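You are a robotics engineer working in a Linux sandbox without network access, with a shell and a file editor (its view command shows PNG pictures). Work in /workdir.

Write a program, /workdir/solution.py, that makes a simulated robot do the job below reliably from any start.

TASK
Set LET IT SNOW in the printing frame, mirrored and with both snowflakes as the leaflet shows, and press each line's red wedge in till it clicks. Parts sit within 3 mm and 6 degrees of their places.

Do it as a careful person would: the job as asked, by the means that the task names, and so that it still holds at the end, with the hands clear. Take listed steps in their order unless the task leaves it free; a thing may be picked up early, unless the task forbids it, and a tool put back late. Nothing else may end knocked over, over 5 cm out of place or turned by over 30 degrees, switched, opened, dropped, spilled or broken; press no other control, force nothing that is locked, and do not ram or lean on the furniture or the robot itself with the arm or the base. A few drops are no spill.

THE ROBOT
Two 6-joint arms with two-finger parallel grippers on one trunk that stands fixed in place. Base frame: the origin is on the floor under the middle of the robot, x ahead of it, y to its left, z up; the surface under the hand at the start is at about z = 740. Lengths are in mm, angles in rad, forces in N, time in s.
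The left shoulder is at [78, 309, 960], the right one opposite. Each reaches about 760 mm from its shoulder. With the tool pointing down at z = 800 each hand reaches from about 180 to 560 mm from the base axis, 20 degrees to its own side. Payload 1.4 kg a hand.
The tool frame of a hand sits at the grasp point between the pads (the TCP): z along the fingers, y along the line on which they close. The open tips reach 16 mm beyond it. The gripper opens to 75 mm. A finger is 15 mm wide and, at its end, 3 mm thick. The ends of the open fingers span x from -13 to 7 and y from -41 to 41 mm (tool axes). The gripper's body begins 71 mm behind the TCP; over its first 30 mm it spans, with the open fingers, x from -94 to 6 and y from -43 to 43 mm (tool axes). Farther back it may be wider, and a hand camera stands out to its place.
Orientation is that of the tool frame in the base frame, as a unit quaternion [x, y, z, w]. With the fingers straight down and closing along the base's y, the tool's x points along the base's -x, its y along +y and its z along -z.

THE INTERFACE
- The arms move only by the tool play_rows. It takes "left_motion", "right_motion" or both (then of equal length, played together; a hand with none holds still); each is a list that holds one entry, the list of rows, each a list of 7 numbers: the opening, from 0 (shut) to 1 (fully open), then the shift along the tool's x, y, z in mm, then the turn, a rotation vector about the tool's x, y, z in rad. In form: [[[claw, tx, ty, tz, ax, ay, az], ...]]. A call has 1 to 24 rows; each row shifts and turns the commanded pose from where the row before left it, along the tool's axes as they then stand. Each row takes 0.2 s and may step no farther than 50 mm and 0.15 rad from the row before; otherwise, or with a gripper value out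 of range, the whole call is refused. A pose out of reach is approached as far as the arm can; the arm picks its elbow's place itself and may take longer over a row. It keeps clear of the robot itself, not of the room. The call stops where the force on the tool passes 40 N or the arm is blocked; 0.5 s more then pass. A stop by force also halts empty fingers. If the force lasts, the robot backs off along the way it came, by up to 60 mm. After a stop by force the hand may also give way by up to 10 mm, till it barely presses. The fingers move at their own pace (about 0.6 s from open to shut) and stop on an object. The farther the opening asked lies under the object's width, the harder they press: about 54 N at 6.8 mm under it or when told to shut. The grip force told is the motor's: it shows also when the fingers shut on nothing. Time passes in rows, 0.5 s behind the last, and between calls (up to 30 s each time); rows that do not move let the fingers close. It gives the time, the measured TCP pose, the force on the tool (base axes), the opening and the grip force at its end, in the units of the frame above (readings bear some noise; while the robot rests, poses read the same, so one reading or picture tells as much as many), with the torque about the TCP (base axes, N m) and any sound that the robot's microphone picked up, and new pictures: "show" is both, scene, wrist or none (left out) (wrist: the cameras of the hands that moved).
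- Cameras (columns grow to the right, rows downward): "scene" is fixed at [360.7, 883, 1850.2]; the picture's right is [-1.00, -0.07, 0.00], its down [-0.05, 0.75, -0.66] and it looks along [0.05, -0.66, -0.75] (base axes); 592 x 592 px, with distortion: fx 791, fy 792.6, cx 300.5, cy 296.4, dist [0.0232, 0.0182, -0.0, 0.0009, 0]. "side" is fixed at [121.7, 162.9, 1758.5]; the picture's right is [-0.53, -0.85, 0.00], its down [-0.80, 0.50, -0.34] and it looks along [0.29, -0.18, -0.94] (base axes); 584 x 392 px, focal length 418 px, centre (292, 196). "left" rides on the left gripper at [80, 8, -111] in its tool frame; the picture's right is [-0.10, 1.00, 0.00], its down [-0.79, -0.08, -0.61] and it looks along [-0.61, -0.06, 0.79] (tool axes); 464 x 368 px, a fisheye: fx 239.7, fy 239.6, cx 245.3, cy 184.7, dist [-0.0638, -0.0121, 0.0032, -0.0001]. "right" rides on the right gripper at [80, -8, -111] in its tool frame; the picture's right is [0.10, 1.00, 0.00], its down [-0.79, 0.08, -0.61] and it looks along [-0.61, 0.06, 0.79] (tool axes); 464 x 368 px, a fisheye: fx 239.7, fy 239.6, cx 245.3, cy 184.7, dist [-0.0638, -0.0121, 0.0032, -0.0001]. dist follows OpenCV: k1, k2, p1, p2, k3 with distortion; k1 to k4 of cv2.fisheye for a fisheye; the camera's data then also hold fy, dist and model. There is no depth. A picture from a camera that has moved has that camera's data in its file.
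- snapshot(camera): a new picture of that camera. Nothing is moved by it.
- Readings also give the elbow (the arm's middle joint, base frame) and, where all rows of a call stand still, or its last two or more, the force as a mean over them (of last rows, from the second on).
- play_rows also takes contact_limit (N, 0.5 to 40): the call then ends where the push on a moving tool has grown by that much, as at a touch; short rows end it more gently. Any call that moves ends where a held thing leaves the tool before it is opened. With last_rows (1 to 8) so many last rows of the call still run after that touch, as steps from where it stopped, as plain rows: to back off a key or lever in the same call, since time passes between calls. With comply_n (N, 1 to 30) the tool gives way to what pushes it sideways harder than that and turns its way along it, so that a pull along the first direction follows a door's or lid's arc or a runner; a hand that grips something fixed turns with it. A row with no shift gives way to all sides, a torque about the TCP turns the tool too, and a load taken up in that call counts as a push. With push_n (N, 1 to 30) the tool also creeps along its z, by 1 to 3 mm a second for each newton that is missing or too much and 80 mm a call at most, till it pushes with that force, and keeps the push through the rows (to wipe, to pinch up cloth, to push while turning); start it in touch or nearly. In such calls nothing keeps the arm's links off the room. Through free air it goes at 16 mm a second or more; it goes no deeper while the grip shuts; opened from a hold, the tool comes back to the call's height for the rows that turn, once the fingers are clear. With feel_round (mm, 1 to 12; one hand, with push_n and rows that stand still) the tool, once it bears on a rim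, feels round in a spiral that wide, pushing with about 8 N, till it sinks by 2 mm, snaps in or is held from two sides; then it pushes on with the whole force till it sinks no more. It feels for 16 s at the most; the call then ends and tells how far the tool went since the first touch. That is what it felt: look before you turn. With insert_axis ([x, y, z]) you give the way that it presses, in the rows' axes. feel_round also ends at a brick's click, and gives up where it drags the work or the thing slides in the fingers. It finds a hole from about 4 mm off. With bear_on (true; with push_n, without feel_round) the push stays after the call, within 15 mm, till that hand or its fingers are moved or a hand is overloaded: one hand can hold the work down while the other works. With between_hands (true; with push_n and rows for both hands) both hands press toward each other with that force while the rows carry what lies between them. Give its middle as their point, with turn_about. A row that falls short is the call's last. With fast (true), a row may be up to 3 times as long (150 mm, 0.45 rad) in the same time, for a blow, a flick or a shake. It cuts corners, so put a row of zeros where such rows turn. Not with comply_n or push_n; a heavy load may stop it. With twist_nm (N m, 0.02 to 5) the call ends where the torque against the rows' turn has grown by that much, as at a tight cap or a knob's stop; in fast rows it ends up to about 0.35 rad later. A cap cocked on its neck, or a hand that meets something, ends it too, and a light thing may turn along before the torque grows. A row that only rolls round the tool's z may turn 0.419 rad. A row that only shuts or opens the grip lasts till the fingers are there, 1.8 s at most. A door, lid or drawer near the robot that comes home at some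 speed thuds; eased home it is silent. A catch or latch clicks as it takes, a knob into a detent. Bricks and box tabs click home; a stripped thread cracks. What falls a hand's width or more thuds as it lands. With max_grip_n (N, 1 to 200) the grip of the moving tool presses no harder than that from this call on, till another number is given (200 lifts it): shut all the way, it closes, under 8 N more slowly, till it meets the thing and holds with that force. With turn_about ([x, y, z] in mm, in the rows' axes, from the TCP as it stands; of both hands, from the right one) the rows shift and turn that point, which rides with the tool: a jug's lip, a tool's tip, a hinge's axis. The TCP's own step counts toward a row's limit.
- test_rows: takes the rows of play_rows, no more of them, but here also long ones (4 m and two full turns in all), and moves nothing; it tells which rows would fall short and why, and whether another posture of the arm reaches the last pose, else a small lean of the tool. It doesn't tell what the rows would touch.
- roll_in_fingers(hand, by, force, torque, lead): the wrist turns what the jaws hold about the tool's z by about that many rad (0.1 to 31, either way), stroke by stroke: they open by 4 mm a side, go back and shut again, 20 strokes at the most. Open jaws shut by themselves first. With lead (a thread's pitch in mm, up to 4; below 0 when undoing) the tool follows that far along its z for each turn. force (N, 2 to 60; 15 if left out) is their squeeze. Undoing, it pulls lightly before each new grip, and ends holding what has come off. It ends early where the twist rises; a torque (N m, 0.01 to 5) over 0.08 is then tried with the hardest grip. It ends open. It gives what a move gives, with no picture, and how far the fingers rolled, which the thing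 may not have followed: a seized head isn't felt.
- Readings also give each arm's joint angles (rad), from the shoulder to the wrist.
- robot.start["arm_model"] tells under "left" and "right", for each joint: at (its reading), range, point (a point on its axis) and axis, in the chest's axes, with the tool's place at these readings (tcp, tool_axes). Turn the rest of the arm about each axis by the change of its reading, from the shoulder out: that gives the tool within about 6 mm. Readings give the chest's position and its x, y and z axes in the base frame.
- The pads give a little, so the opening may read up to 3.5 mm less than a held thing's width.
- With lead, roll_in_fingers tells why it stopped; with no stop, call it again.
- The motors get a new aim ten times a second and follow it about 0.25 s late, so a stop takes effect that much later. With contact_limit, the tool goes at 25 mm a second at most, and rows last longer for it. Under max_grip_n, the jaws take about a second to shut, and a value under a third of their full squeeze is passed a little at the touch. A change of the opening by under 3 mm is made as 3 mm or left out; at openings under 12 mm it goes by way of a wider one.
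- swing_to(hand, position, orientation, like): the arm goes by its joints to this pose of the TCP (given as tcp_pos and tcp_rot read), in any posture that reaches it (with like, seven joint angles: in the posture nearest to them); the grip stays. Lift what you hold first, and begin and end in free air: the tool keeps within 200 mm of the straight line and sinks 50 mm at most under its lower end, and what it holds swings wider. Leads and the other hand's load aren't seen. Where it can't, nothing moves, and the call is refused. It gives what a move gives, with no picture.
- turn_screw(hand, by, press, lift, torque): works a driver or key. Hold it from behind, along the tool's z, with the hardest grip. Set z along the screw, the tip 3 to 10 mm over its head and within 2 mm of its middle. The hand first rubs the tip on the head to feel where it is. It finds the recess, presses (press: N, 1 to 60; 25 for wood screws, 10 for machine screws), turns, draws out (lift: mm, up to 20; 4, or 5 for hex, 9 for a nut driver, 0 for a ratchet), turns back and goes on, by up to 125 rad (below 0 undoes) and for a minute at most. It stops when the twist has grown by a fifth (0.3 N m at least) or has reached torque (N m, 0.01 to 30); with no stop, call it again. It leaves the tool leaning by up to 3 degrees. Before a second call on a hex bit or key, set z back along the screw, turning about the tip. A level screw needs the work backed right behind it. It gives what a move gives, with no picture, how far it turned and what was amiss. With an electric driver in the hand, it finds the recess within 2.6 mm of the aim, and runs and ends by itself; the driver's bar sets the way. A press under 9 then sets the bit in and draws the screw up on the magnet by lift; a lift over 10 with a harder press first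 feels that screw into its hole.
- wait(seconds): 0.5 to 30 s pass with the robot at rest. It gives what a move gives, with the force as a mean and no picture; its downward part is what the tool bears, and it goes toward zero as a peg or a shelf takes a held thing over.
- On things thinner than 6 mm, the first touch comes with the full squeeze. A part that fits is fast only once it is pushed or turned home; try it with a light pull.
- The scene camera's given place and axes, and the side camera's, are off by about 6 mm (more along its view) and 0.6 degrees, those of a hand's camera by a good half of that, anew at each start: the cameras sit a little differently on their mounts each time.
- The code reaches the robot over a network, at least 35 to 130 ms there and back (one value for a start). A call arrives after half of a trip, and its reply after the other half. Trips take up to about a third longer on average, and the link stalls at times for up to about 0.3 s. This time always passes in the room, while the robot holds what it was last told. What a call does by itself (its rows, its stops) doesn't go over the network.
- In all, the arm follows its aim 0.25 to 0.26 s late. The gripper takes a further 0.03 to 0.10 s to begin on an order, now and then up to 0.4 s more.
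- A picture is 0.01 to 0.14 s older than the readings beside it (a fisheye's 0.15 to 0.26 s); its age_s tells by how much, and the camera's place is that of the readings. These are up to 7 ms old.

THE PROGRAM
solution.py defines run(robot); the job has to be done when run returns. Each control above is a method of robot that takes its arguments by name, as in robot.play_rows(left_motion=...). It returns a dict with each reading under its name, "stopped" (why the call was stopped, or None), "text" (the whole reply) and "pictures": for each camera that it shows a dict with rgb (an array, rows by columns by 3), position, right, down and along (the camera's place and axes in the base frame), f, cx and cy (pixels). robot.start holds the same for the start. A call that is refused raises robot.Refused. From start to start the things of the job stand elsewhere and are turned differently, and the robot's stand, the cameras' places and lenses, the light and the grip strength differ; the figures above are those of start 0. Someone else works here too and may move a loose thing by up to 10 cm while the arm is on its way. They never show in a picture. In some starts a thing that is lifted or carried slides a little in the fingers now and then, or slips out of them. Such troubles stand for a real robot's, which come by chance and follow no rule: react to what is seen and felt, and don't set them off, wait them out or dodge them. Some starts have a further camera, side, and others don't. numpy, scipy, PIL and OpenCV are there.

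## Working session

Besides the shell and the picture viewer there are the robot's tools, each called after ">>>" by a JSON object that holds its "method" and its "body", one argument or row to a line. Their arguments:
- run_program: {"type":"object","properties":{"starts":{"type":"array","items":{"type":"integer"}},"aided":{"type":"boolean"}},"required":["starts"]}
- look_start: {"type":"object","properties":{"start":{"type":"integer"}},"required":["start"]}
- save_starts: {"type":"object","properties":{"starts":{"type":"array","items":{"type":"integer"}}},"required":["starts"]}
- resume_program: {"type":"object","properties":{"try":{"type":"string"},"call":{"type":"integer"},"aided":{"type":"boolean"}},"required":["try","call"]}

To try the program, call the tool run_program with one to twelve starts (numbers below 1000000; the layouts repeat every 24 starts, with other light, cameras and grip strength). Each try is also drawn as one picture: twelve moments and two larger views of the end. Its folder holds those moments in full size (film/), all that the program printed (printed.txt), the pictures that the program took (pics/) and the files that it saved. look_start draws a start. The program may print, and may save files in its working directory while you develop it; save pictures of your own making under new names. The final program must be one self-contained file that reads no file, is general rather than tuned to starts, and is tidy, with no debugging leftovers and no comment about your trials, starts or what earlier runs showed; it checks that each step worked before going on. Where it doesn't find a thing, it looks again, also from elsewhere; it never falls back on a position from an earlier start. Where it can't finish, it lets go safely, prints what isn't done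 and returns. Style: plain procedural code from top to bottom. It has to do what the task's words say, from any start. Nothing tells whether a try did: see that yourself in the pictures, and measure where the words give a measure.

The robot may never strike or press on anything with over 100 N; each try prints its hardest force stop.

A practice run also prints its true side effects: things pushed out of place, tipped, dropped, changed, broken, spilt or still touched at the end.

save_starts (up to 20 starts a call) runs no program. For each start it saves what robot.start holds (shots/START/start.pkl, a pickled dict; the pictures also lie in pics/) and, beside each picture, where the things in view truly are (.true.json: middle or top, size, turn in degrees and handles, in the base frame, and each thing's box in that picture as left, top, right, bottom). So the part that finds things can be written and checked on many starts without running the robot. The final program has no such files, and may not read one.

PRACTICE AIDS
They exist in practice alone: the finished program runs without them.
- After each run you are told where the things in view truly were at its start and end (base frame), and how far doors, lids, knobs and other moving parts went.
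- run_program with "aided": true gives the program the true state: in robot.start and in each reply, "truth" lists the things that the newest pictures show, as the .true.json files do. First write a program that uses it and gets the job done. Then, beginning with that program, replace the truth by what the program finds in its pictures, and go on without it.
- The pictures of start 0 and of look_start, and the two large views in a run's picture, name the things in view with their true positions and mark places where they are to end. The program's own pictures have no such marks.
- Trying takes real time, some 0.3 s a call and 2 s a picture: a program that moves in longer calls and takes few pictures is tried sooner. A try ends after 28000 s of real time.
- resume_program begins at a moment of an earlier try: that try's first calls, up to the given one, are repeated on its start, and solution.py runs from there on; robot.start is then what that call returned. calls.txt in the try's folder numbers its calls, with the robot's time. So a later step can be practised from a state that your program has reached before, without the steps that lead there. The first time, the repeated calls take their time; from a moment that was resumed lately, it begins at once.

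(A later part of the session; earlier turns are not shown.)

```bash
cd /workdir && ls && wc -l src/*.py && cat src/f_job.py
```

```text
alt.py
body.py
build.sh
er.py
far.py
fitj.py
held.py
held2.py
held3.pkl
held3.py
jl.py
kin.py
lay.py
lib0.py
mont.py
ov.py
pics
plot.py
prof.py
replay.py
rp.py
runs
sb.sh
shots
sm.sh
solution.py
src
src_old1
start0
summ.py
t1.py
t10.py
t11.py
t12.py
t13.py
t14.py
t15.py
t16.py
t17.py
t18.py
t2.py
t3.py
t4.py
t5.py
t6.py
t7.py
t8.py
t9.py
tb.py
td.py
ti.py
ti2.py
ti3.py
ti4.py
tp.py
tr2.pkl
tr2.py
ts.py
ts2.py
ts3.py
tv.py
tw.py
v
view.py
vis0.py
vis1.py
vis2.py
   149 src/a_geometry.py
   128 src/b2_search.py
   412 src/b_vision.py
   440 src/c_robot.py
   229 src/d_find.py
    36 src/dev.py
   209 src/e_plan.py
   396 src/f_job.py
    61 src/x_exp.py
    43 src/x_ins.py
     8 src/x_surv.py
    25 src/x_sys.py
  2136 total


# ---------------------------------------------------------------- the job

def rise(hand):
    """Goes straight up till the fingers, and a part in them, are clear of all that stands on the table."""
    glide(hand, raised(tool(hand), max(TABLE + 75 - tool(hand)[2, 3], 5)), 8)


def let_go(hand, opening):
    ARMS[hand]['held'] = None
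    try:
        ease(hand)
    finally:
        set_fingers(hand, opening)
    rise(hand)


def pick(hand, name, G):
    """Takes a loose part with the grasp G. Tells whether it is held; one that isn't where it was is marked gone."""
    arm, kind = ARMS[hand], THINGS[name]['kind']
    arm['claw'] = opening_for(kind, G) / 75
    swing(hand, raised(place_of(name) @ G, HOVER))
    pic = snap(hand)
    read = name_part(hand, pic, place_of(name)[:3, 3])
    if read not in (name, None):
        return False
    if not read and not see_part(hand, pic, name):
        return lose(name)
    glide(hand, raised(place_of(name) @ G, 20), 8)
    allowed = np.array([1.5, 2, 1.1, 2 * DEG, 2.5 * DEG, 2.5 * DEG])
    for attempt in range(5):
        if not see_part(hand, snap(hand), name):
            rise(hand)
            return lose(name)
        off = miss(hand, place_of(name) @ G, (0, 0, 16))
        trace('pick off', off * UNITS)
        if (abs(off) < (1.2 + 0.2 * attempt) * allowed).all():
            break
        if attempt == 0:
            glide(hand, place_of(name) @ G, 4)
        settle(hand, place_of(name) @ G, allowed)
    square = pose(level_axes(G))
    held = inv(place_of(name) @ square) @ tool(hand)
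    arm['grip'] = inv(square @ pose(ry(np.arctan2(held[2, 0], -held[0, 0])) @ DOWN, held[:3, 3] * [1, 0, 1]))
    set_fingers(hand, 0, max_grip_n=40)
    trace('width', arm['opening'], between(inv(G), arm['grip']) * UNITS)
    if abs(arm['opening'] + 1 - (opening_for(kind, G) - 19)) > 3:
        let_go(hand, opening_for(kind, G))
        return lose(name)
    arm['held'], THINGS[name]['where'] = name, 'held'
    rise(hand)
    return True


def set_down(hand, T):
    """Puts the held part down at a resting place, unless a look from above shows that something has changed."""
    arm, name = ARMS[hand], ARMS[hand]['held']
    kind, before = THINGS[name]['kind'], set(loose_parts())
    swing(hand, raised(T, HOVER) @ inv(arm['grip']))
    pic = snap(hand)
    see_held(hand, pic)
    take_stock(hand, pic, T[:3, 3], 70)
    if set(loose_parts()) - before:
        return
    goal, foot = T @ inv(arm['grip']), apply(arm['grip'], (0, 0, -height(kind)))
    glide(hand, raised(goal, 6))
    for push in (1.5, 3, 4.5):
        follow(hand, [bearing(hand, raised(goal, 6 - 6 * share), foot, [0, 0, -push * share])
                      for share in np.linspace(0 if push < 2 else 0.9, 1, 5)[1:]], False)
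        trace('put', arm['force'], between(T, tool(hand) @ arm['grip']) * UNITS)
        if (tool(hand) @ arm['grip'])[2, 3] < T[2, 3] + 1.5:
            break
    note(name, kind, levelled(tool(hand) @ arm['grip'], T[2, 3]), (2, 0.05))
    let_go(hand, opening_for(kind, inv(arm['grip'])))
    if not see_part(hand, snap(hand), name):
        lose(name)


def insert(hand, line, seat, side):
    """Sets the held part in its seat: leans it, dips its low edge into the slot, sweeps that to the wall, rights
    the part and lowers it. Then slides it up to its neighbour, or presses the wedge till it clicks.
    Tells whether it went in; if not, it stays in the hand."""
    arm, name, clicks = ARMS[hand], ARMS[hand]['held'], STATE['clicks']
    kind, edge = THINGS[name]['kind'], low_edge(seat, side)[:3, 3]
    over = overhang(kind, seat, inv(arm['grip'])) if set_parts(line) else -9
    first, last = free_end(line) - WIDTH[kind] / 2 - max(over, 0), WIDTH[kind] / 2 - SLOT_END[line]
    entry = max(first - 6, (first + last) / 2, last - 1) - seat[0, 3]

    def point():
        return apply(arm['grip'] @ inv(seat), edge)

    def goal(*stage):
        return place_of('frame') @ slot_pose(seat, side, *stage) @ inv(arm['grip'])

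    def edge_now():
        """How far the low edge is along from its seat, across, and over the slot's floor."""
        off = apply(inv(place_of('frame')) @ tool(hand), point()) - edge
        trace('edge', off * [1, -side, 1] + [0, 0.3, 0], Rotation.from_matrix((inv(place_of('frame')) @ tool(hand) @ arm['grip'] @ inv(seat))[:3, :3]).as_rotvec() / DEG * [-side, 1, 1], 'F', place_of('frame')[:3, :3].T @ arm['force'] * [-1, -side, 1])
        return off

    def press(start, *legs):
        """Moves through stages of (along, gap, rise, lean) and a push (along, to the wall, down), in so many rows."""
        path = []
        for rows, *end in legs:
            for stage in np.linspace(start, end, rows + 1)[1:]:
                push = place_of('frame')[:3, :3] @ (stage[4:] * [1, side, -1])
                path.append(bearing(hand, goal(*stage[:4]), point(), push))
            start = end
        follow(hand, path, False)
        return start

    def line_up():
        swing(hand, goal(entry, 4.5, HOVER + 10, LEAN))
        pic, was = snap(hand), place_of('frame')
        trace('insert', kind, 'over', round(over, 1), 'entry', round(entry, 1), 'tilt', round(np.arcsin(-arm['grip'][0, 2]) / DEG), angles(hand))
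        see_held(hand, pic)
        if not find_plate(hand, pic, 'frame') or apart(was, place_of('frame')) > 20:
            return False
        glide(hand, goal(entry, 4.5, 28, LEAN), 8)
        if not see_plate(hand, snap(hand), 'frame'):
            return False
        glide(hand, goal(entry, 4.5, 15, LEAN), 4)
        allowed = np.array([1.1 if kind == '#' else 1.6, 1.5, 2, 1.5 * DEG, 2 * DEG, 0.7 * DEG])
        for attempt in range(4):
            settle(hand, goal(entry, 4.5, 15, LEAN), allowed, point())
            pic = snap(hand)
            see_held(hand, pic)
            if not see_plate(hand, pic, 'frame'):
                return False
            edge_now()
            if (abs(miss(hand, goal(entry, 4.5, 15, LEAN), point())) < (1.3 + 0.2 * attempt) * allowed).all():
                return True
        return False

    def lower():
        stage = press((entry, 4.5, 15, LEAN, 0, 0, 0), (5, entry, 4.5, 8, LEAN, 0, 0, 1.5))
        if edge_now()[2] > 10.2:
            return False
        press(stage, (5, entry, 0, 7.5, LEAN, 0, 3, 1.5), (7, entry, 0, 4.5, 2 * DEG, 0, 2, 2), (4, entry, 0, 0, 0, 0, 0.5, 3))
        return see_plate(hand, snap(hand), 'frame') and edge_now()[2] < (8 if kind == '#' else 3.5)

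    try:
        down, stage = line_up() and lower(), (entry, 0, 0, 0, 0, 0.5, 3)
        if down and kind == '#':
            for push in (9, 14, 19, 25):
                if STATE['clicks'] == clicks:
                    stage = press(stage, (4, entry, 0, 0, 0, 0, 0, push))
                    edge_now()
            press(stage, (3, entry, 0, 0, 0, 0, 0, 2))
        elif down:
            end = (0, 0.3, 1.5, 0, 2.5, 0, 0) if over < -0.5 else (-over - 2, 0.3, 1.5, 0, 0, 0, 0)
            press(stage, (2, entry, 0.3, 1.5, 0, 0, 0, 0), (5, *end))
    except InterruptedError:
        if kind != '#' or STATE['clicks'] == clicks:
            raise
    if not (STATE['clicks'] > clicks if kind == '#' else down):
        trace('RETRY')
        ease(hand)
        rise(hand)
        return False
    packed, seat = seat[0, 3], shift(min(edge_now()[0], 0), 0, 0) @ seat
    end = seat[0, 3] + WIDTH[kind] / 2
    for other in sorted(set_parts(line), key=lambda n: THINGS[n]['seat'][0, 3]):
        half = WIDTH[THINGS[other]['kind']] / 2
        THINGS[other]['seat'][0, 3] = max(THINGS[other]['seat'][0, 3], end + half)
        end = THINGS[other]['seat'][0, 3] + half
    THINGS[name].update(where='set', seat=seat, packed=packed)
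    let_go(hand, 42)
    loosen('frame', (0.3, 0.002))
    return True


def see_set(hand, pic, name):
    """Checks that a part stands in its slot, and measures how far along."""
    expected = part_view(hand, name)
    fit = track_part(hand, pic, name, expected, np.diag(np.array([3, 0.4, 0.4, DEG, DEG, DEG]) ** 2))
    if fit:
        seat = THINGS[name]['seat']
        seat[0, 3] = min(seat[0, 3] + seat[0, 0] * between(expected, fit[0])[0], THINGS[name]['packed'] + 0.5)
    return bool(fit)


def check_set(hand, name):
    """Looks whether the part that was just let go stands in its slot; if no view shows it there, it is searched for."""
    pic = snap(hand)
    if see_plate(hand, pic, 'frame') and see_set(hand, pic, name):
        return
    for around in (0, 0.7, -0.7):
        hand, pic = look_at(place_of('frame')[:3, 3], around)
        if hand and find_plate(hand, pic, 'frame') and see_set(hand, pic, name):
            return
    trace('UNSEEN', name)
    lose(name)


def check_frame(hand, line):
    """Finds the frame again, and the parts that are set in a line."""
    for around in (0, 0.7, -0.7):
        _, pic = look_at(place_of('frame')[:3, 3], around, [hand])
        if pic and find_plate(hand, pic, 'frame'):
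            for name in set_parts(line):
                see_set(hand, pic, name)
            return
    survey()


def drag(name, hand, G, path):
    """Pinches a wall of the frame or a tray, slides it over the table along the path, and looks where it is."""
    arm, opening, planned = ARMS[hand], pinches(name)[1], place_of(name)
    if not look_over(name, [hand], 1) or apart(planned, place_of(name)) > 15:
        return
    goal = place_of(name) @ G
    if not can_go(hand, raised(goal, HOVER), goal, path[-1] @ G):
        return
    arm['claw'] = opening / 75
    swing(hand, raised(goal, HOVER))
    if not find_plate(hand, snap(hand), name) or apart(planned, place_of(name)) > 15:
        return
    goal = place_of(name) @ G
    glide(hand, raised(goal, 14))
    settle(hand, raised(goal, 14), np.array([4, 2, 3, 2 * DEG, 3 * DEG, 2 * DEG]))
    try:
        follow(hand, [bearing(hand, raised(goal, 14 - 14 * share), (0, 0, 16), [0, 0, -4 * share ** 2])
                      for share in np.linspace(0, 1, 8)[1:]], False)
        trace('pinch', arm['force'], miss(hand, goal, (0, 0, 16)) * UNITS)
        ease(hand)
        set_fingers(hand, 0, max_grip_n=60)
        began, grip = place_of(name), inv(place_of(name)) @ tool(hand)
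        load = {part: inv(began) @ place_of(part) for part in cargo(name)}
        stages = [T for start, end in zip([began, *path], path) for T in line_to(start, end, 5)]
        follow(hand, [angles_for(hand, T @ grip) for T in stages], False)
        trace('dragged', arm['opening'], arm['force'], between(path[-1], tool(hand) @ inv(grip)) * UNITS)
        note(name, THINGS[name]['kind'], levelled(tool(hand) @ inv(grip), began[2, 3]), (8, 0.08))
        for part, T in load.items():
            note(part, THINGS[part]['kind'], place_of(name) @ T, (8, 0.08))
    finally:
        let_go(hand, opening)
    look_over(name)


def bring_near():
    """Slides the frame, or else a tray, to where the arms reach it better. Tells whether there was one to slide."""
    steps = np.array([(x, y, turn * DEG) for x in range(-180, 181, 20) for y in range(-180, 181, 20)
                      for turn in range(-75, 76, 15)])
    if any(arm['held'] for arm in ARMS.values()):
        return False
    for name in plates():
        now = hardship(name, place_of(name)[None])[0]
        trace('hardship', name, round(now, 1))
        if now > 13:
            paths, free = slide_paths(name, steps, bare_table(look_out()))
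            paths, costs = paths[free], hardship(name, paths[free, -1]) + np.linalg.norm(steps[free] / [60, 60, 0.5], axis=1)
            slide = best_slide(name, paths[costs < now - 4], costs[costs < now - 4])
            if slide:
                trace('===== slide', name, slide[0], between(place_of(name), slide[2][-1]) * UNITS, hardship(name, slide[2][-1:]))
                if name != 'frame' and all(apart(home, place_of(name)) > 270 for home in STATE['homes']):
                    STATE['homes'].append(place_of(name))
                drag(name, *slide)
                return True
    return False


def put_back(home):
    """Slides the tray that came from this pose back to it. Tells whether it is there."""
    for attempt in range(5):
        trays = [name for name in plates() if name != 'frame' and apart(place_of(name), home) < 270]
        if not trays:
            survey()
            continue
        name = min(trays, key=lambda name: apart(place_of(name), home))
        way = np.r_[home[:2, 3] - place_of(name)[:2, 3], wrap(2 * (heading(home) - heading(place_of(name)))) / 2]
        trace('===== back', name, way)
        if np.hypot(*way[:2]) + 85 * abs(way[2]) < 32:
            return True
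        offsets = np.array([(x, y, turn * DEG) for x in range(-20, 21, 10) for y in range(-20, 21, 10) for turn in (-6, 0, 6)])
        paths, free = slide_paths(name, way + offsets, bare_table(look_out()))
        slide = best_slide(name, paths[free], np.linalg.norm(offsets[free] / [5, 5, 0.06], axis=1))
        if slide:
            drag(name, *slide)
    return False


def recover():
    """After a stop: rises clear, and looks for the part if it has left the fingers."""
    hand = STATE['working']
    arm, stopped_at = ARMS[hand], tool(hand)[:3, 3]
    for _ in range(2):
        try:
            rise(hand)
        except InterruptedError:
            pass
        if arm['held'] and arm['opening'] < 7:
            THINGS[arm['held']]['where'], arm['held'] = 'gone', None
            return search(stopped_at)
        if not arm['lost']:
            return
        resync(hand)


def carefully(step, *arguments):
    """Takes a step of the job, and recovers if the robot stops it. Gives what the step gives, or None if stopped."""
    for _ in range(3):
        try:
            return step(*arguments)
        except InterruptedError as stop:
            trace('STOP', stop)
            step, arguments = recover, ()


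def fetch(kind, seat):
    """Picks up the loose part of a kind that is easiest to bring to a seat. Gives False if there is none to reach."""
    options = [(*best_pick(name, seat), name) for name in loose_parts() if THINGS[name]['kind'] == kind]
    cost, hand, G, name = min(options, key=lambda option: option[0], default=(np.inf, None, None, None))
    trace('===== pick', kind, name, hand, round(cost, 1))
    if cost == np.inf:
        return False
    take_turn(hand)
    goal = place_of(name) @ G
    if can_go(hand, raised(goal, HOVER), goal):
        ARMS[hand]['shunned'].append((goal, 1))
        if pick(hand, name, G):
            ARMS[hand]['shunned'].pop()


def deliver(hand, line, seat):
    """Brings the held part into its seat, or to where it can be taken in a better way. Gives False if it can't."""
    arm, name = ARMS[hand], ARMS[hand]['held']
    cost, T, side = best_delivery(hand, seat)
    trace('--- deliver', round(cost, 1), side)
    if cost == np.inf:
        return False
    goal = (place_of('frame') @ T if side else T) @ inv(arm['grip'])
    if not can_go(hand, raised(goal, HOVER), goal):
        return None
    if not side:
        return set_down(hand, T)
    arm['shunned'].append((place_of('frame') @ slot_pose(T, side, 0, 4.5, 12, LEAN) @ inv(arm['grip']), 1.5))
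    if not insert(hand, line, T, side):
        check_frame(hand, line)
    elif THINGS[name]['kind'] != '#':
        check_set(hand, name)


def set_part(line, place):
    """Brings a part of the right kind into a place of a line. Tells whether it is there."""
    kind, seat = LINES[line][place], seat_of(line, place)
    remedies = [(bring_near,), (survey,), (comb, kind)] * 2
    for arm in ARMS.values():
        arm['shunned'] = []
    for _ in range(50):
        if len(set_parts(line)) > place:
            return True
        if 'frame' not in plates():
            stuck = True
        elif ARMS[STATE['working']]['held']:
            stuck = carefully(deliver, STATE['working'], line, seat) is False
        else:
            stuck = carefully(fetch, kind, seat) is False
        if stuck and not remedies:
            break
        if stuck:
            carefully(*remedies.pop(0))
    return len(set_parts(line)) > place


def put_away(hand):
    """Puts the held part down at the nearest free place, or else lowers it where it is."""
    arm = ARMS[hand]
    places, _ = resting_places(arm['held']) if 'frame' in plates() else (np.zeros((0, 4, 4)), None)
    costs = reach_costs(hand, places, inv(arm['grip'])[None])[:, 0]
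    if np.isfinite(costs).any():
        set_down(hand, places[costs.argmin()])


def run(robot):
    begin(robot)
    for _ in range(2):
        if carefully(survey):
            break
    for n, t in THINGS.items():
        if t['where'] == 'loose': trace('HAVE', n, place_of(n)[:3, 3], int(heading(place_of(n)) / DEG))
    for _ in range(4):
        if carefully(bring_near) is False:
            break
    for line, place in seats_to_fill():
        if not set_part(line, place):
            print(f'Not done: line {line + 1} from place {place + 1} on' + (', and line 2.' if line == 0 else '.'))
            break
    for _ in range(3):
        if ARMS[STATE['working']]['held']:
            carefully(put_away, STATE['working'])
    for home in STATE['homes']:
        if not any(carefully(put_back, home) for _ in range(2)):
            print('Not done: a tray is not back in its place.')
    carefully(park, STATE['working'])
```

```bash
cd /workdir && awk -F'[][]' '$2>=255 && $2<=420' runs/019_start61/trace.txt | cut -c1-220 | head -220
```

```text
[256] insert I over -2.0 entry -7.7 tilt 0 [ 0.16  0.7   1.49  0.96 -0.14 -0.04]
[256] held I10 0.05 0.05 -0.1
[256] find frame [(0.88)] ((0.9), ([ 1.48,  0.03, -0.09,  0.03, -0.25, -0.15]))
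[256] plate frame ((0.88), (0.8), ([ 1.44,  0.03, -0.11, -0.01, -0.26, -0.14]))
[258] plate frame ((0.89), (0.1), ([-0.1 ,  0.  , -0.04,  0.03,  0.01,  0.06]))
[260] held I10 0.05 0.05 -0.5
[260] plate frame ((0.89), (0.3), ([-0.25,  0.07, -0.  , -0.05,  0.08, -0.04]))
[260] edge [-6.49  4.09 13.19] [ 7.95 -0.51  0.11] F [ 1.16  0.44 -0.2 ]
[261] edge [-9.11  4.48  8.53] [ 7.9   0.25 -0.08] F [ 0.25 -0.37  1.4 ]
[263] plate frame ((0.88), (1.9), ([ 0.47, -1.18, -0.8 , -0.16, -0.05,  0.12]))
[263] edge [-9.23 -0.01  0.98] [-0.01  0.42 -0.16] F [-1.71 -0.01  2.5 ]
[264] edge [3.48 0.1  2.62] [ 0.05 -0.79  0.21] F [ 2.95  0.56 -0.2 ]
[268] plate frame ((0.89), (0.3), ([ 0.31,  0.47, -0.31,  0.  , -0.06,  0.02]))
[268] part I10 (0.74, 0.07, (1.8), ([-1.06, -0.17,  0.34, -0.32, -0.72,  0.37]))
[268] ===== pick T T15 right 3.4
[269] REPLY None ["right hand would fall short: row 4, 5, 6, 7 (row 4: the arm would meet the robot's body; short by 23.0 mm and 0.192 rad; no clear posture reaches the last pose from here)"]
[269] ===== pick T T15 right 3.4
[270] REPLY None ["right hand would fall short: row 4, 5, 6, 7 (row 4: the arm would meet the robot's body; short by 25.0 mm and 0.209 rad; no clear posture reaches the last pose from here)"]
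[270] ===== pick T T15 right 3.6
[271] REPLY None ["right hand would fall short: row 4, 5, 6, 7 (row 4: the arm would meet the robot's body; short by 19.0 mm and 0.157 rad; no clear posture reaches the last pose from here)"]
[271] ===== pick T T15 right 4.1
[272] REPLY None ["right hand would fall short: row 4, 5, 6, 7 (row 4: the arm would meet the robot's body; short by 13.0 mm and 0.105 rad; no clear posture reaches the last pose from here)"]
[272] ===== pick T T15 right 4.4
[273] REPLY None ["right hand would fall short: row 6 (row 6: the arm would meet the robot's body; short by 5.0 mm and 0.0 rad; no clear posture reaches the last pose from here; it does with the tool turned by [-0.14,
[273] ===== pick T T15 right 5.1
[276] ident [ 189.05 -455.6   744.2 ] [('T', 0.05, 0.73, -144, (1.0))]
[276] part T15 (0.73, 0.05, (2.5), ([ 2.09, -0.05,  2.01,  0.74, -0.27, -0.31]))
[278] part T15 (0.64, 0.09, (3.2), ([ 0.37,  1.51, -2.14,  1.14, -2.23,  0.15]))
[278] pick off [  4.65  -1.32 -19.09  -0.15  -0.7    0.14]
[282] part T15 (0.35, 0.11, (4.6), ([-0.25, -0.93,  1.86, -3.74,  0.76, -0.05]))
[286] find tray 2 [(0.65), (0.65), (0.59)] ((10.8), ([ 1.61,  6.32,  0.83, -2.11,  2.57, -2.  ]))
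[286] plate tray 2 ((0.68), (7.5), ([ 3.1 ,  6.31, -0.55, -2.36,  1.78, -0.34]))
[286] part O13 (0.81, 0.02, (0.9), ([-1.1 , -0.72,  0.75, -0.27, -0.83,  0.18]))
[286] part *14 (0.8, 0.05, (0.8), ([-0.72,  0.9 ,  1.74, -0.35,  0.95, -0.25]))
[286] part #18 (0.88, 0.02, (2.9), ([ 0.27, -0.81, -0.85, -2.49,  1.58, -0.32]))
[286] part S19 (0.78, 0.05, (1.6), ([ 0.37, -1.09, -1.38, -1.83, -1.35, -0.22]))
[286] ident [ 188.89 -453.41  744.26] [('T', 0.04, 0.72, -143, (1.0))]
[286] part T20 (0.72, 0.04, (0.3), ([ 0.06, -0.27,  2.58,  0.44, -0.1 , -0.01]))
[286] ident [ 206.79 -549.32  751.44] [('_', 0.07, 0.61, 34, (0.74)), ('_', 0.07, 0.58, 123, (0.29)), ('T', 0.07, 0.52, -144, (0.45)), ('E', 0.08, 0.5, -58, (0.39)), ('E', 0.08, 0.5, -56, (0.39)), ('_', 0.1, 0.56, 45, (0
[286] ident [ 231.95 -594.77  735.83] []
[289] find tray 2 [(0.73), (0.72), (0.6)] ((3.6), ([-3.96, -1.5 ,  2.2 ,  1.88, -0.47,  0.58]))
[289] plate tray 2 ((0.73), (3.7), ([-3.94, -1.49,  2.25,  1.92, -0.45,  0.57]))
[289] part *14 (0.8, 0.04, (0.9), ([-0.24,  0.35,  0.83, -0.37,  0.57,  0.5 ]))
[289] part H17 (0.8, 0.04, (2.2), ([ 2.54, -2.83, -4.21, -1.66, -0.32, -0.16]))
[289] part #18 (0.88, 0.01, (1.3), ([ 0.61, -1.46, -1.65, -1.56,  0.49,  0.05]))
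[289] part T20 (0.74, 0.04, (1.2), ([ 0.39, -0.72,  2.3 ,  0.15,  0.22, -0.28]))
[289] ident [ 184.18 -467.39  745.35] []
[289] ident [ 168.63 -417.73  743.43] []
[290] REPLY None ["right hand would fall short: row 4 (row 4: the arm would meet the robot's body; short by 7.0 mm and 0.0 rad; no clear posture reaches the last pose from here; it does with the tool turned by [0.07, 
[291] REPLY None ["right hand would fall short: row 3, 4 (row 3: the arm would meet the robot's body; short by 2.0 mm and 0.087 rad; no clear posture reaches the last pose from here; it does with the tool turned by [0
[294] find tray 2 [(0.78), (0.78), (0.65)] ((1.9), ([ 1.09,  0.91, -2.57, -1.24,  1.17, -0.35]))
[294] plate tray 2 ((0.77), (1.9), ([ 1.06,  0.92, -2.63, -1.26,  1.13, -0.32]))
[294] part O13 (0.81, 0.03, (1.0), ([-1.55, -0.02,  0.8 , -0.55, -0.64, -0.14]))
[294] part *14 (0.8, 0.03, (0.6), ([-0.36,  0.91,  2.13, -0.52,  0.7 , -0.06]))
[294] part H17 (0.8, 0.05, (1.1), ([ 1.33, -2.45, -2.86, -1.03,  0.01, -0.12]))
[294] part S19 (0.79, 0.05, (1.2), ([ 0.26, -1.78, -2.13, -1.68,  0.15,  0.26]))
[294] part T20 (0.84, 0.02, (1.4), ([ 0.27, -0.3 ,  0.73,  0.46, -0.54, -0.13]))
[294] ident [ 293.15 -346.78  750.03] []
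[294] ===== pick T T20 right 6.2
[297] ident [ 189.16 -453.09  744.01] [('T', 0.06, 0.74, -143, (1.0))]
[297] part T20 (0.75, 0.06, (1.0), ([ 0.18, -1.01,  2.63,  0.5 , -0.34,  0.31]))
[299] part T20 (0.57, 0.07, (1.5), ([-0.05,  0.52,  0.16, -1.14, -1.3 ,  0.41]))
[299] pick off [  2.98  -0.21 -18.87  -0.03  -0.27  -0.11]
[302] part T20 (0.31, 0.12, (12.4), ([-0.61,  1.88, -2.25, -5.54, -2.5 , -0.27]))
[306] find tray 2 [(0.68), (0.68), (0.6)] ((8.1), ([ 2.1 ,  4.65,  0.24, -2.35,  2.25, -1.23]))
[306] plate tray 2 ((0.7), (6.2), ([ 2.57,  4.41, -0.39, -2.34,  1.8 , -0.48]))
[306] part O13 (0.81, 0.02, (0.7), ([-0.62, -0.99,  0.39, -0.17, -0.75,  0.04]))
[306] part *14 (0.8, 0.04, (1.3), ([-0.82,  1.17,  2.1 , -0.67,  0.92, -0.43]))
[306] part #18 (0.88, 0.02, (1.7), ([ 0.23, -1.64, -1.8 , -1.48,  1.91, -0.09]))
[306] part S19 (0.78, 0.06, (1.7), ([ 0.82, -2.03, -2.53, -1.88, -1.32, -0.19]))
[306] ident [ 189.12 -452.37  745.63] [('T', 0.05, 0.72, -144, (1.0))]
[306] part T21 (0.72, 0.05, (0.2), ([-0.03,  0.08,  1.52,  0.77, -0.03, -0.01]))
[309] find tray 2 [(0.72), (0.72), (0.61)] ((3.6), ([-3.91, -2.64,  1.6 ,  1.48, -0.8 ,  0.56]))
[309] plate tray 2 ((0.73), (3.9), ([-3.98, -2.29,  2.21,  1.75, -0.52,  0.56]))
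[309] part *14 (0.8, 0.04, (0.3), ([-0.97,  0.9 ,  2.33, -0.57,  0.56,  0.06]))
[309] part H17 (0.81, 0.04, (1.0), ([ 1.06, -0.99, -1.82, -1.1 , -0.25, -0.06]))
[309] part #18 (0.89, 0.01, (1.6), ([ 0.48, -1.  , -1.25, -1.25, -0.09, -0.4 ]))
[309] part T21 (0.74, 0.05, (1.0), ([ 0.81, -0.65,  3.31, -0.88, -0.25,  0.26]))
[309] ident [ 182.53 -462.91  745.89] []
[309] ident [ 158.87 -416.96  742.91] []
[309] ident [ 168.59 -417.36  742.35] []
[312] find tray 2 [(0.79), (0.79), (0.64)] ((2.7), ([ 0.32, -0.7 , -3.17, -1.75,  1.21, -0.33]))
[312] plate tray 2 ((0.79), (2.4), ([ 0.23, -0.71, -3.23, -1.69,  1.03, -0.24]))
[312] part O13 (0.79, 0.02, (1.1), ([-1.03, -0.12,  0.74, -0.47, -1.46,  0.07]))
[312] part *14 (0.79, 0.05, (0.4), ([ 0.05,  1.36,  2.64, -0.6 ,  0.65, -0.07]))
[312] part H17 (0.78, 0.06, (1.6), ([ 1.46, -3.77, -4.49, -0.93,  0.09,  0.06]))
[312] part S19 (0.78, 0.05, (2.1), ([-0.  , -1.73, -2.28, -2.52, -0.71,  0.  ]))
[312] part T21 (0.8, 0.03, (1.0), ([ 0.33,  0.18, -0.41, -1.11, -0.8 ,  0.22]))
[312] ident [ 294.01 -344.09  749.4 ] []
[312] ===== pick T T21 right 6.6
[313] REPLY None ["right hand would fall short: row 3, 4, 5, 6 (row 3: the arm would meet the robot's body; short by 10.0 mm and 0.192 rad; no clear posture reaches the last pose from here)"]
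[313] ===== pick T T21 right 6.7
[316] part T21 (0.09, 0.4, (8.8), ([ 2.11, -5.51, -1.4 , -1.95,  0.71, -0.3 ]))
[316] part T21 (0.06, 0.25, (3.3), ([ 1.07,  1.84, -4.43, -0.31, -1.11, -0.15]))
[319] find tray 2 [(0.67), (0.67), (0.58)] ((4.5), ([-4.21,  0.17,  3.41,  2.11,  0.4 ,  0.59]))
[319] plate tray 2 ((0.67), (4.5), ([-4.17,  0.18,  3.44,  2.13,  0.46,  0.56]))
[319] part O13 (0.81, 0.02, (0.3), ([-0.52,  0.3 ,  0.37, -0.4 , -0.85, -0.01]))
[319] part *14 (0.79, 0.04, (0.6), ([-0.6 ,  0.96,  2.09, -1.04,  0.27,  0.1 ]))
[319] part #18 (0.88, 0.02, (1.7), ([ 0.14, -1.73, -1.83, -1.44,  2.  , -0.07]))
[319] part S19 (0.76, 0.05, (1.4), ([ 0.81, -2.  , -2.53, -1.71, -1.26, -0.1 ]))
[319] ident [ 189.07 -452.29  745.64] [('T', 0.05, 0.72, -143, (1.0))]
[319] part T22 (0.73, 0.05, (0.7), ([-0.04,  0.06,  2.11,  1.23,  0.81,  0.06]))
[319] ident [ 200.96 -550.89  751.18] [('_', 0.04, 0.6, 36, (0.78)), ('_', 0.07, 0.6, 45, (0.93)), ('_', 0.07, 0.61, 130, (0.35)), ('E', 0.05, 0.54, 35, (0.62)), ('_', 0.07, 0.6, 133, (0.36)), ('L', 0.07, 0.52, -52, (0.4
[322] find tray 2 [(0.74), (0.74), (0.67)] ((4.4), ([-3.89, -2.25,  2.55,  2.14, -0.43,  0.4 ]))
[322] plate tray 2 ((0.74), (4.5), ([-3.88, -2.22,  2.68,  2.2 , -0.38,  0.38]))
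[322] part *14 (0.8, 0.04, (0.7), ([-0.82,  0.14,  1.02, -1.32,  0.45, -0.16]))
[322] part H17 (0.81, 0.04, (2.1), ([ 2.41, -2.54, -3.56, -1.3 , -0.61, -0.55]))
[322] part #18 (0.89, 0.01, (1.5), ([ 0.92, -2.46, -3.21, -1.77, -0.49,  0.11]))
[322] part T22 (0.73, 0.03, (0.4), ([ 0.35, -0.32,  1.27,  0.67, -0.04, -0.16]))
[322] ident [ 167.14 -418.44  743.77] []
[322] ident [ 267.53 -355.84  749.65] []
[325] find tray 2 [(0.79), (0.79), (0.66)] ((3.7), ([ 2.21, -0.43, -3.2 , -1.96,  1.35, -0.43]))
[325] plate tray 2 ((0.79), (3.4), ([ 2.1 , -0.51, -3.33, -1.9 ,  1.15, -0.33]))
[325] part O13 (0.79, 0.02, (1.5), ([-0.09, -0.3 , -0.14, -1.04, -1.82,  0.32]))
[325] part *14 (0.79, 0.04, (0.4), ([ 0.07,  0.85,  1.71, -1.08,  0.07,  0.03]))
[325] part H17 (0.79, 0.05, (1.0), ([ 1.38, -4.15, -5.11, -1.22, -0.38, -0.07]))
[325] part S19 (0.79, 0.05, (1.1), ([-0.  , -1.47, -1.76, -1.87, -0.5 ,  0.09]))
[325] part T22 (0.81, 0.03, (0.6), ([-0.08, -0.47,  1.02, -0.53, -0.87, -0.01]))
[325] ident [ 294.18 -345.64  749.29] []
[325] ===== pick T T22 right 7.2
[328] ident [ 188.59 -453.6   743.99] [('T', 0.05, 0.74, -144, (1.0))]
[328] part T22 (0.74, 0.05, (2.8), ([ 0.87, -1.92,  4.56,  0.36,  1.07, -0.37]))
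[330] part T22 (0.58, 0.07, (2.2), ([ 0.14,  0.49,  0.04,  1.05, -1.77,  0.52]))
[330] pick off [  3.01   0.1  -19.6   -0.02  -0.25   0.61]
[332] part T22 (0.33, 0.15, (8.6), ([-0.09,  1.85, -2.79, -4.71, -0.71, -0.38]))
[336] find tray 2 [(0.64), (0.64), (0.57)] ((4.0), ([-3.02,  0.42,  3.39,  2.17,  0.12,  0.69]))
[336] part O13 (0.81, 0.02, (0.5), ([-0.07,  0.56, -0.02, -0.61, -0.83, -0.21]))
[336] part *14 (0.79, 0.04, (0.7), ([-0.58,  1.21,  2.53, -0.14,  1.13,  0.07]))
[336] part #18 (0.89, 0.02, (1.2), ([ 0.24, -1.99, -2.32, -1.31,  1.53, -0.05]))
[336] part S19 (0.78, 0.05, (1.2), ([ 0.93, -2.47, -2.88, -1.41, -1.08,  0.09]))
[336] ident [ 189.01 -452.34  745.66] [('T', 0.07, 0.71, -144, (1.0))]
[336] part T23 (0.71, 0.06, (0.6), ([-0.03,  0.03,  1.68,  1.06,  0.79,  0.1 ]))
[336] ident [ 200.78 -550.29  751.82] [('_', 0.04, 0.6, 33, (0.77)), ('_', 0.05, 0.6, 126, (0.35)), ('_', 0.06, 0.6, 127, (0.37)), ('E', 0.05, 0.54, 39, (0.59)), ('S', 0.06, 0.54, 130, (0.39)), ('E', 0.06, 0.55, -48, (0.
[339] find tray 2 [(0.73), (0.74), (0.69)] ((3.1), ([-3.34, -2.43,  1.38,  1.59, -0.73,  0.31]))
[339] plate tray 2 ((0.74), (3.4), ([-3.39, -2.43,  1.62,  1.77, -0.6 ,  0.31]))
[339] part *14 (0.8, 0.04, (0.3), ([-1.03,  0.7 ,  1.76,  0.03,  0.54, -0.14]))
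[339] part H17 (0.81, 0.04, (0.8), ([ 2.  , -1.94, -3.08, -0.57, -0.3 , -0.11]))
[339] part #18 (0.88, 0.01, (1.2), ([ 0.99, -3.24, -4.26, -1.25, -0.09, -0.08]))
[339] part T23 (0.74, 0.04, (0.6), ([ 0.68, -0.53,  2.61,  0.37,  0.03, -0.12]))
[339] ident [ 151.99 -417.2   743.49] []
[342] find tray 2 [(0.79), (0.79), (0.65)] ((3.4), ([ 1.47, -0.73, -3.33, -1.91,  1.22, -0.53]))
[342] plate tray 2 ((0.79), (2.9), ([ 1.38, -0.76, -3.37, -1.8 ,  0.99, -0.42]))
[342] part O13 (0.8, 0.02, (1.6), ([-0.49, -0.57,  0.53, -1.78, -1.59,  0.07]))
[342] part *14 (0.78, 0.04, (1.1), ([ 0.04,  1.91,  3.48, -1.  ,  0.97, -0.27]))
[342] part H17 (0.79, 0.06, (1.5), ([ 1.12, -3.2 , -4.05, -1.19, -0.43,  0.37]))
[342] part S19 (0.78, 0.05, (1.5), ([-0.03, -0.99, -1.29, -2.25, -0.29, -0.14]))
[342] part T23 (0.8, 0.03, (1.6), ([-0.01, -0.46,  1.  , -0.02, -1.37,  0.4 ]))
[342] ident [ 294.02 -345.22  749.36] []
[342] ===== pick T T23 right 7.7
[345] part T23 (0.06, 0.37, (10.2), ([ 2.26, -5.31, -2.61, -1.21, -1.58, -0.14]))
[345] part T23 (0.01, 0.25, (3.4), ([ 1.81,  0.47, -2.61, -0.42,  0.21, -0.18]))
[348] find tray 2 [(0.66), (0.66), (0.57)] ((4.5), ([-3.67,  0.45,  3.51,  2.25,  0.22,  0.61]))
[348] plate tray 2 ((0.67), (4.5), ([-3.64,  0.45,  3.52,  2.26,  0.25,  0.58]))
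[348] part O13 (0.81, 0.02, (0.2), ([-0.52,  0.21,  0.65, -0.19, -0.7 ,  0.02]))
[348] part *14 (0.8, 0.04, (0.6), ([-0.68,  0.98,  2.01, -0.61,  1.09,  0.05]))
[348] part #18 (0.88, 0.02, (2.3), ([ 0.14, -1.03, -1.05, -1.88,  2.13, -0.18]))
[348] part S19 (0.77, 0.05, (0.8), ([ 0.4 , -1.06, -1.27, -1.59, -0.61, -0.02]))
[348] ident [ 189.11 -453.09  744.71] [('T', 0.05, 0.72, -144, (1.0)), ('I', 0.19, 0.59, -145, (1.0))]
[348] part T24 (0.72, 0.05, (0.1), ([-0.01,  0.04,  0.45,  0.51, -0.  ,  0.11]))
[348] ident [ 202.12 -551.48  752.84] [('_', 0.06, 0.53, 41, (0.96)), ('_', 0.06, 0.52, 40, (0.96))]
[351] find tray 2 [(0.72), (0.71), (0.59)] ((3.4), ([-3.06, -1.44,  1.98,  1.99, -0.53,  0.45]))
[351] plate tray 2 ((0.71), (3.4), ([-3.04, -1.41,  2.09,  2.04, -0.5 ,  0.42]))
[351] part *14 (0.79, 0.04, (0.8), ([-0.74,  0.6 ,  1.31, -0.72,  1.46,  0.17]))
[351] part H17 (0.8, 0.04, (1.6), ([ 2.59, -2.78, -4.08, -1.35, -0.39, -0.12]))
[351] part T24 (0.75, 0.04, (0.4), ([ 0.5 , -0.32,  2.26,  0.56,  0.74, -0.06]))
[351] ident [ 182.75 -465.14  745.29] []
[351] ident [ 155.95 -417.93  742.65] []
[351] ident [ 165.43 -417.55  742.58] []
[354] find tray 2 [(0.8)] ((3.8), ([ 1.93, -0.4 , -3.51, -2.04,  1.16, -0.54]))
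[354] plate tray 2 ((0.8), (3.3), ([ 1.82, -0.49, -3.56, -1.91,  0.94, -0.42]))
[354] part O13 (0.79, 0.03, (1.3), ([-0.56, -0.3 ,  0.82, -0.82, -2.  , -0.08]))
[354] part *14 (0.8, 0.04, (0.7), ([ 0.11,  1.26,  2.49, -1.1 ,  0.81, -0.07]))
[354] part H17 (0.79, 0.05, (1.5), ([ 1.71, -5.19, -6.36, -1.18,  0.26,  0.24]))
[354] part S19 (0.79, 0.05, (0.9), ([-0.04, -1.16, -1.36, -1.43, -0.7 ,  0.14]))
[354] part T24 (0.81, 0.03, (0.9), ([-0.05, -0.56,  1.29,  0.16, -0.92,  0.01]))
[354] ident [ 294.   -345.26  749.38] []
[354] ===== pick T T24 right 8.2
[357] ident [ 188.51 -453.56  743.98] [('T', 0.06, 0.73, -143, (1.0))]
[357] part T24 (0.73, 0.06, (1.2), ([ 0.96, -0.95,  2.56,  0.36, -0.68, -0.05]))
[359] part T24 (0.6, 0.15, (3.2), ([ 0.24, -1.11,  2.7 ,  2.89, -0.13, -0.09]))
[359] pick off [  0.72  -0.58 -19.55   0.03   0.11  -0.22]
[361] part T24 (0.33, 0.13, (10.9), ([ 0.02,  1.75, -2.16, -4.66, -1.75, -0.84]))
[365] find tray 2 [(0.66), (0.66), (0.59)] ((3.6), ([-3.12, -0.16,  3.53,  2.07,  0.28,  0.28]))
[365] plate tray 2 ((0.66), (3.6), ([-3.08, -0.16,  3.53,  2.06,  0.32,  0.26]))
[365] part O13 (0.81, 0.02, (0.5), ([-0.01, -0.55, -0.02, -0.53, -1.03, -0.14]))
[365] part *14 (0.8, 0.04, (0.4), ([-0.63,  0.93,  1.66, -0.36,  0.72, -0.12]))
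[365] part #18 (0.89, 0.01, (1.4), ([ 0.09, -0.07,  0.16, -1.72,  1.38, -0.04]))
[365] part S19 (0.78, 0.05, (0.9), ([ 0.75, -1.96, -2.39, -1.35, -0.74, -0.1 ]))
[365] ident [ 188.92 -452.3   745.62] [('T', 0.06, 0.7, -144, (1.0))]
[365] part T25 (0.71, 0.05, (0.2), ([-0.02,  0.  ,  0.85,  0.73,  0.21,  0.09]))
[365] ident [ 203.39 -548.94  750.6 ] [('_', 0.05, 0.55, 34, (0.85)), ('_', 0.06, 0.57, 37, (0.85))]
[368] find tray 2 [(0.71), (0.72), (0.6)] ((4.0), ([-3.02, -2.08,  2.39,  2.17, -0.47,  0.41]))
[368] plate tray 2 ((0.71), (3.3), ([-2.93, -2.4 ,  1.7 ,  1.8 , -0.79,  0.35]))
[368] part *14 (0.8, 0.04, (0.3), ([-0.48,  0.02,  0.44, -0.81,  0.22, -0.2 ]))
[368] part H17 (0.8, 0.05, (0.3), ([ 1.97, -1.97, -2.88, -0.47, -0.22, -0.04]))
[368] part T25 (0.72, 0.05, (0.4), ([ 0.37, -0.1 ,  1.58,  0.53, -0.04,  0.3 ]))
[368] ident [ 183.37 -469.62  746.04] []
[368] ident [ 154.79 -416.93  742.74] []
[368] ident [ 161.41 -416.5   742.29] []
[371] find tray 2 [(0.79), (0.79), (0.65)] ((3.6), ([ 2.4 , -0.01, -3.49, -1.87,  1.15, -0.47]))
[371] plate tray 2 ((0.8), (3.0), ([ 2.27, -0.08, -3.53, -1.73,  0.9 , -0.35]))
[371] part O13 (0.79, 0.02, (1.8), ([-0.48, -0.07,  1.2 , -0.65, -2.21,  0.27]))
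[371] part *14 (0.79, 0.04, (0.6), ([-0.02,  1.29,  2.27, -0.82,  0.9 , -0.18]))
[371] part H17 (0.79, 0.05, (0.9), ([ 1.36, -4.06, -4.93, -0.62,  0.06, -0.14]))
[371] part S19 (0.78, 0.06, (1.0), ([-0.  , -1.12, -1.32, -1.79, -0.63,  0.08]))
[371] part T25 (0.81, 0.03, (1.1), ([ 0.05, -0.44,  0.79,  0.37, -0.66,  0.29]))
[371] ident [ 294.03 -345.66  749.25] []
[371] ===== pick T T25 right 8.8
[374] part T25 (0.06, 0.38, (11.3), ([ 3.8 , -2.84,  0.23, -0.32, -0.04, -0.36]))
[374] part T25 (0.01, 0.31, (1.1), ([ 1.1 , -0.13,  0.34,  0.71, -0.3 , -0.21]))
[377] find tray 2 [(0.68), (0.68), (0.57)] ((4.4), ([-4.07,  0.51,  3.29,  2.2 ,  0.37,  0.3 ]))
[377] plate tray 2 ((0.68), (4.4), ([-4.04,  0.52,  3.31,  2.21,  0.4 ,  0.28]))
[377] part O13 (0.81, 0.02, (0.5), ([-1.02, -0.16,  0.35,  0.25, -0.61,  0.  ]))
[377] part *14 (0.8, 0.04, (0.7), ([-0.78,  1.04,  1.77, -0.63,  0.48, -0.21]))
[377] part #18 (0.88, 0.02, (2.3), ([ 0.03, -3.27, -3.79, -1.07,  1.48,  0.35]))
[377] part S19 (0.8, 0.05, (1.5), ([ 0.96, -2.1 , -2.31, -1.63, -0.97, -0.09]))
[377] ident [ 188.92 -452.32  745.61] [('T', 0.05, 0.73, -144, (1.0))]
[377] part T26 (0.73, 0.05, (0.4), ([-0.01,  0.02,  2.21,  0.8 ,  0.42,  0.01]))
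[377] ident [ 201.04 -549.5   752.  ] [('_', 0.06, 0.63, 128, (0.33)), ('_', 0.06, 0.64, 36, (0.76)), ('_', 0.06, 0.64, 132, (0.35)), ('_', 0.07, 0.61, -135, (0.85))]
[380] find tray 2 [(0.76), (0.76), (0.62)] ((3.9), ([-2.77, -1.75,  2.29,  2.33, -0.35,  0.33]))
```

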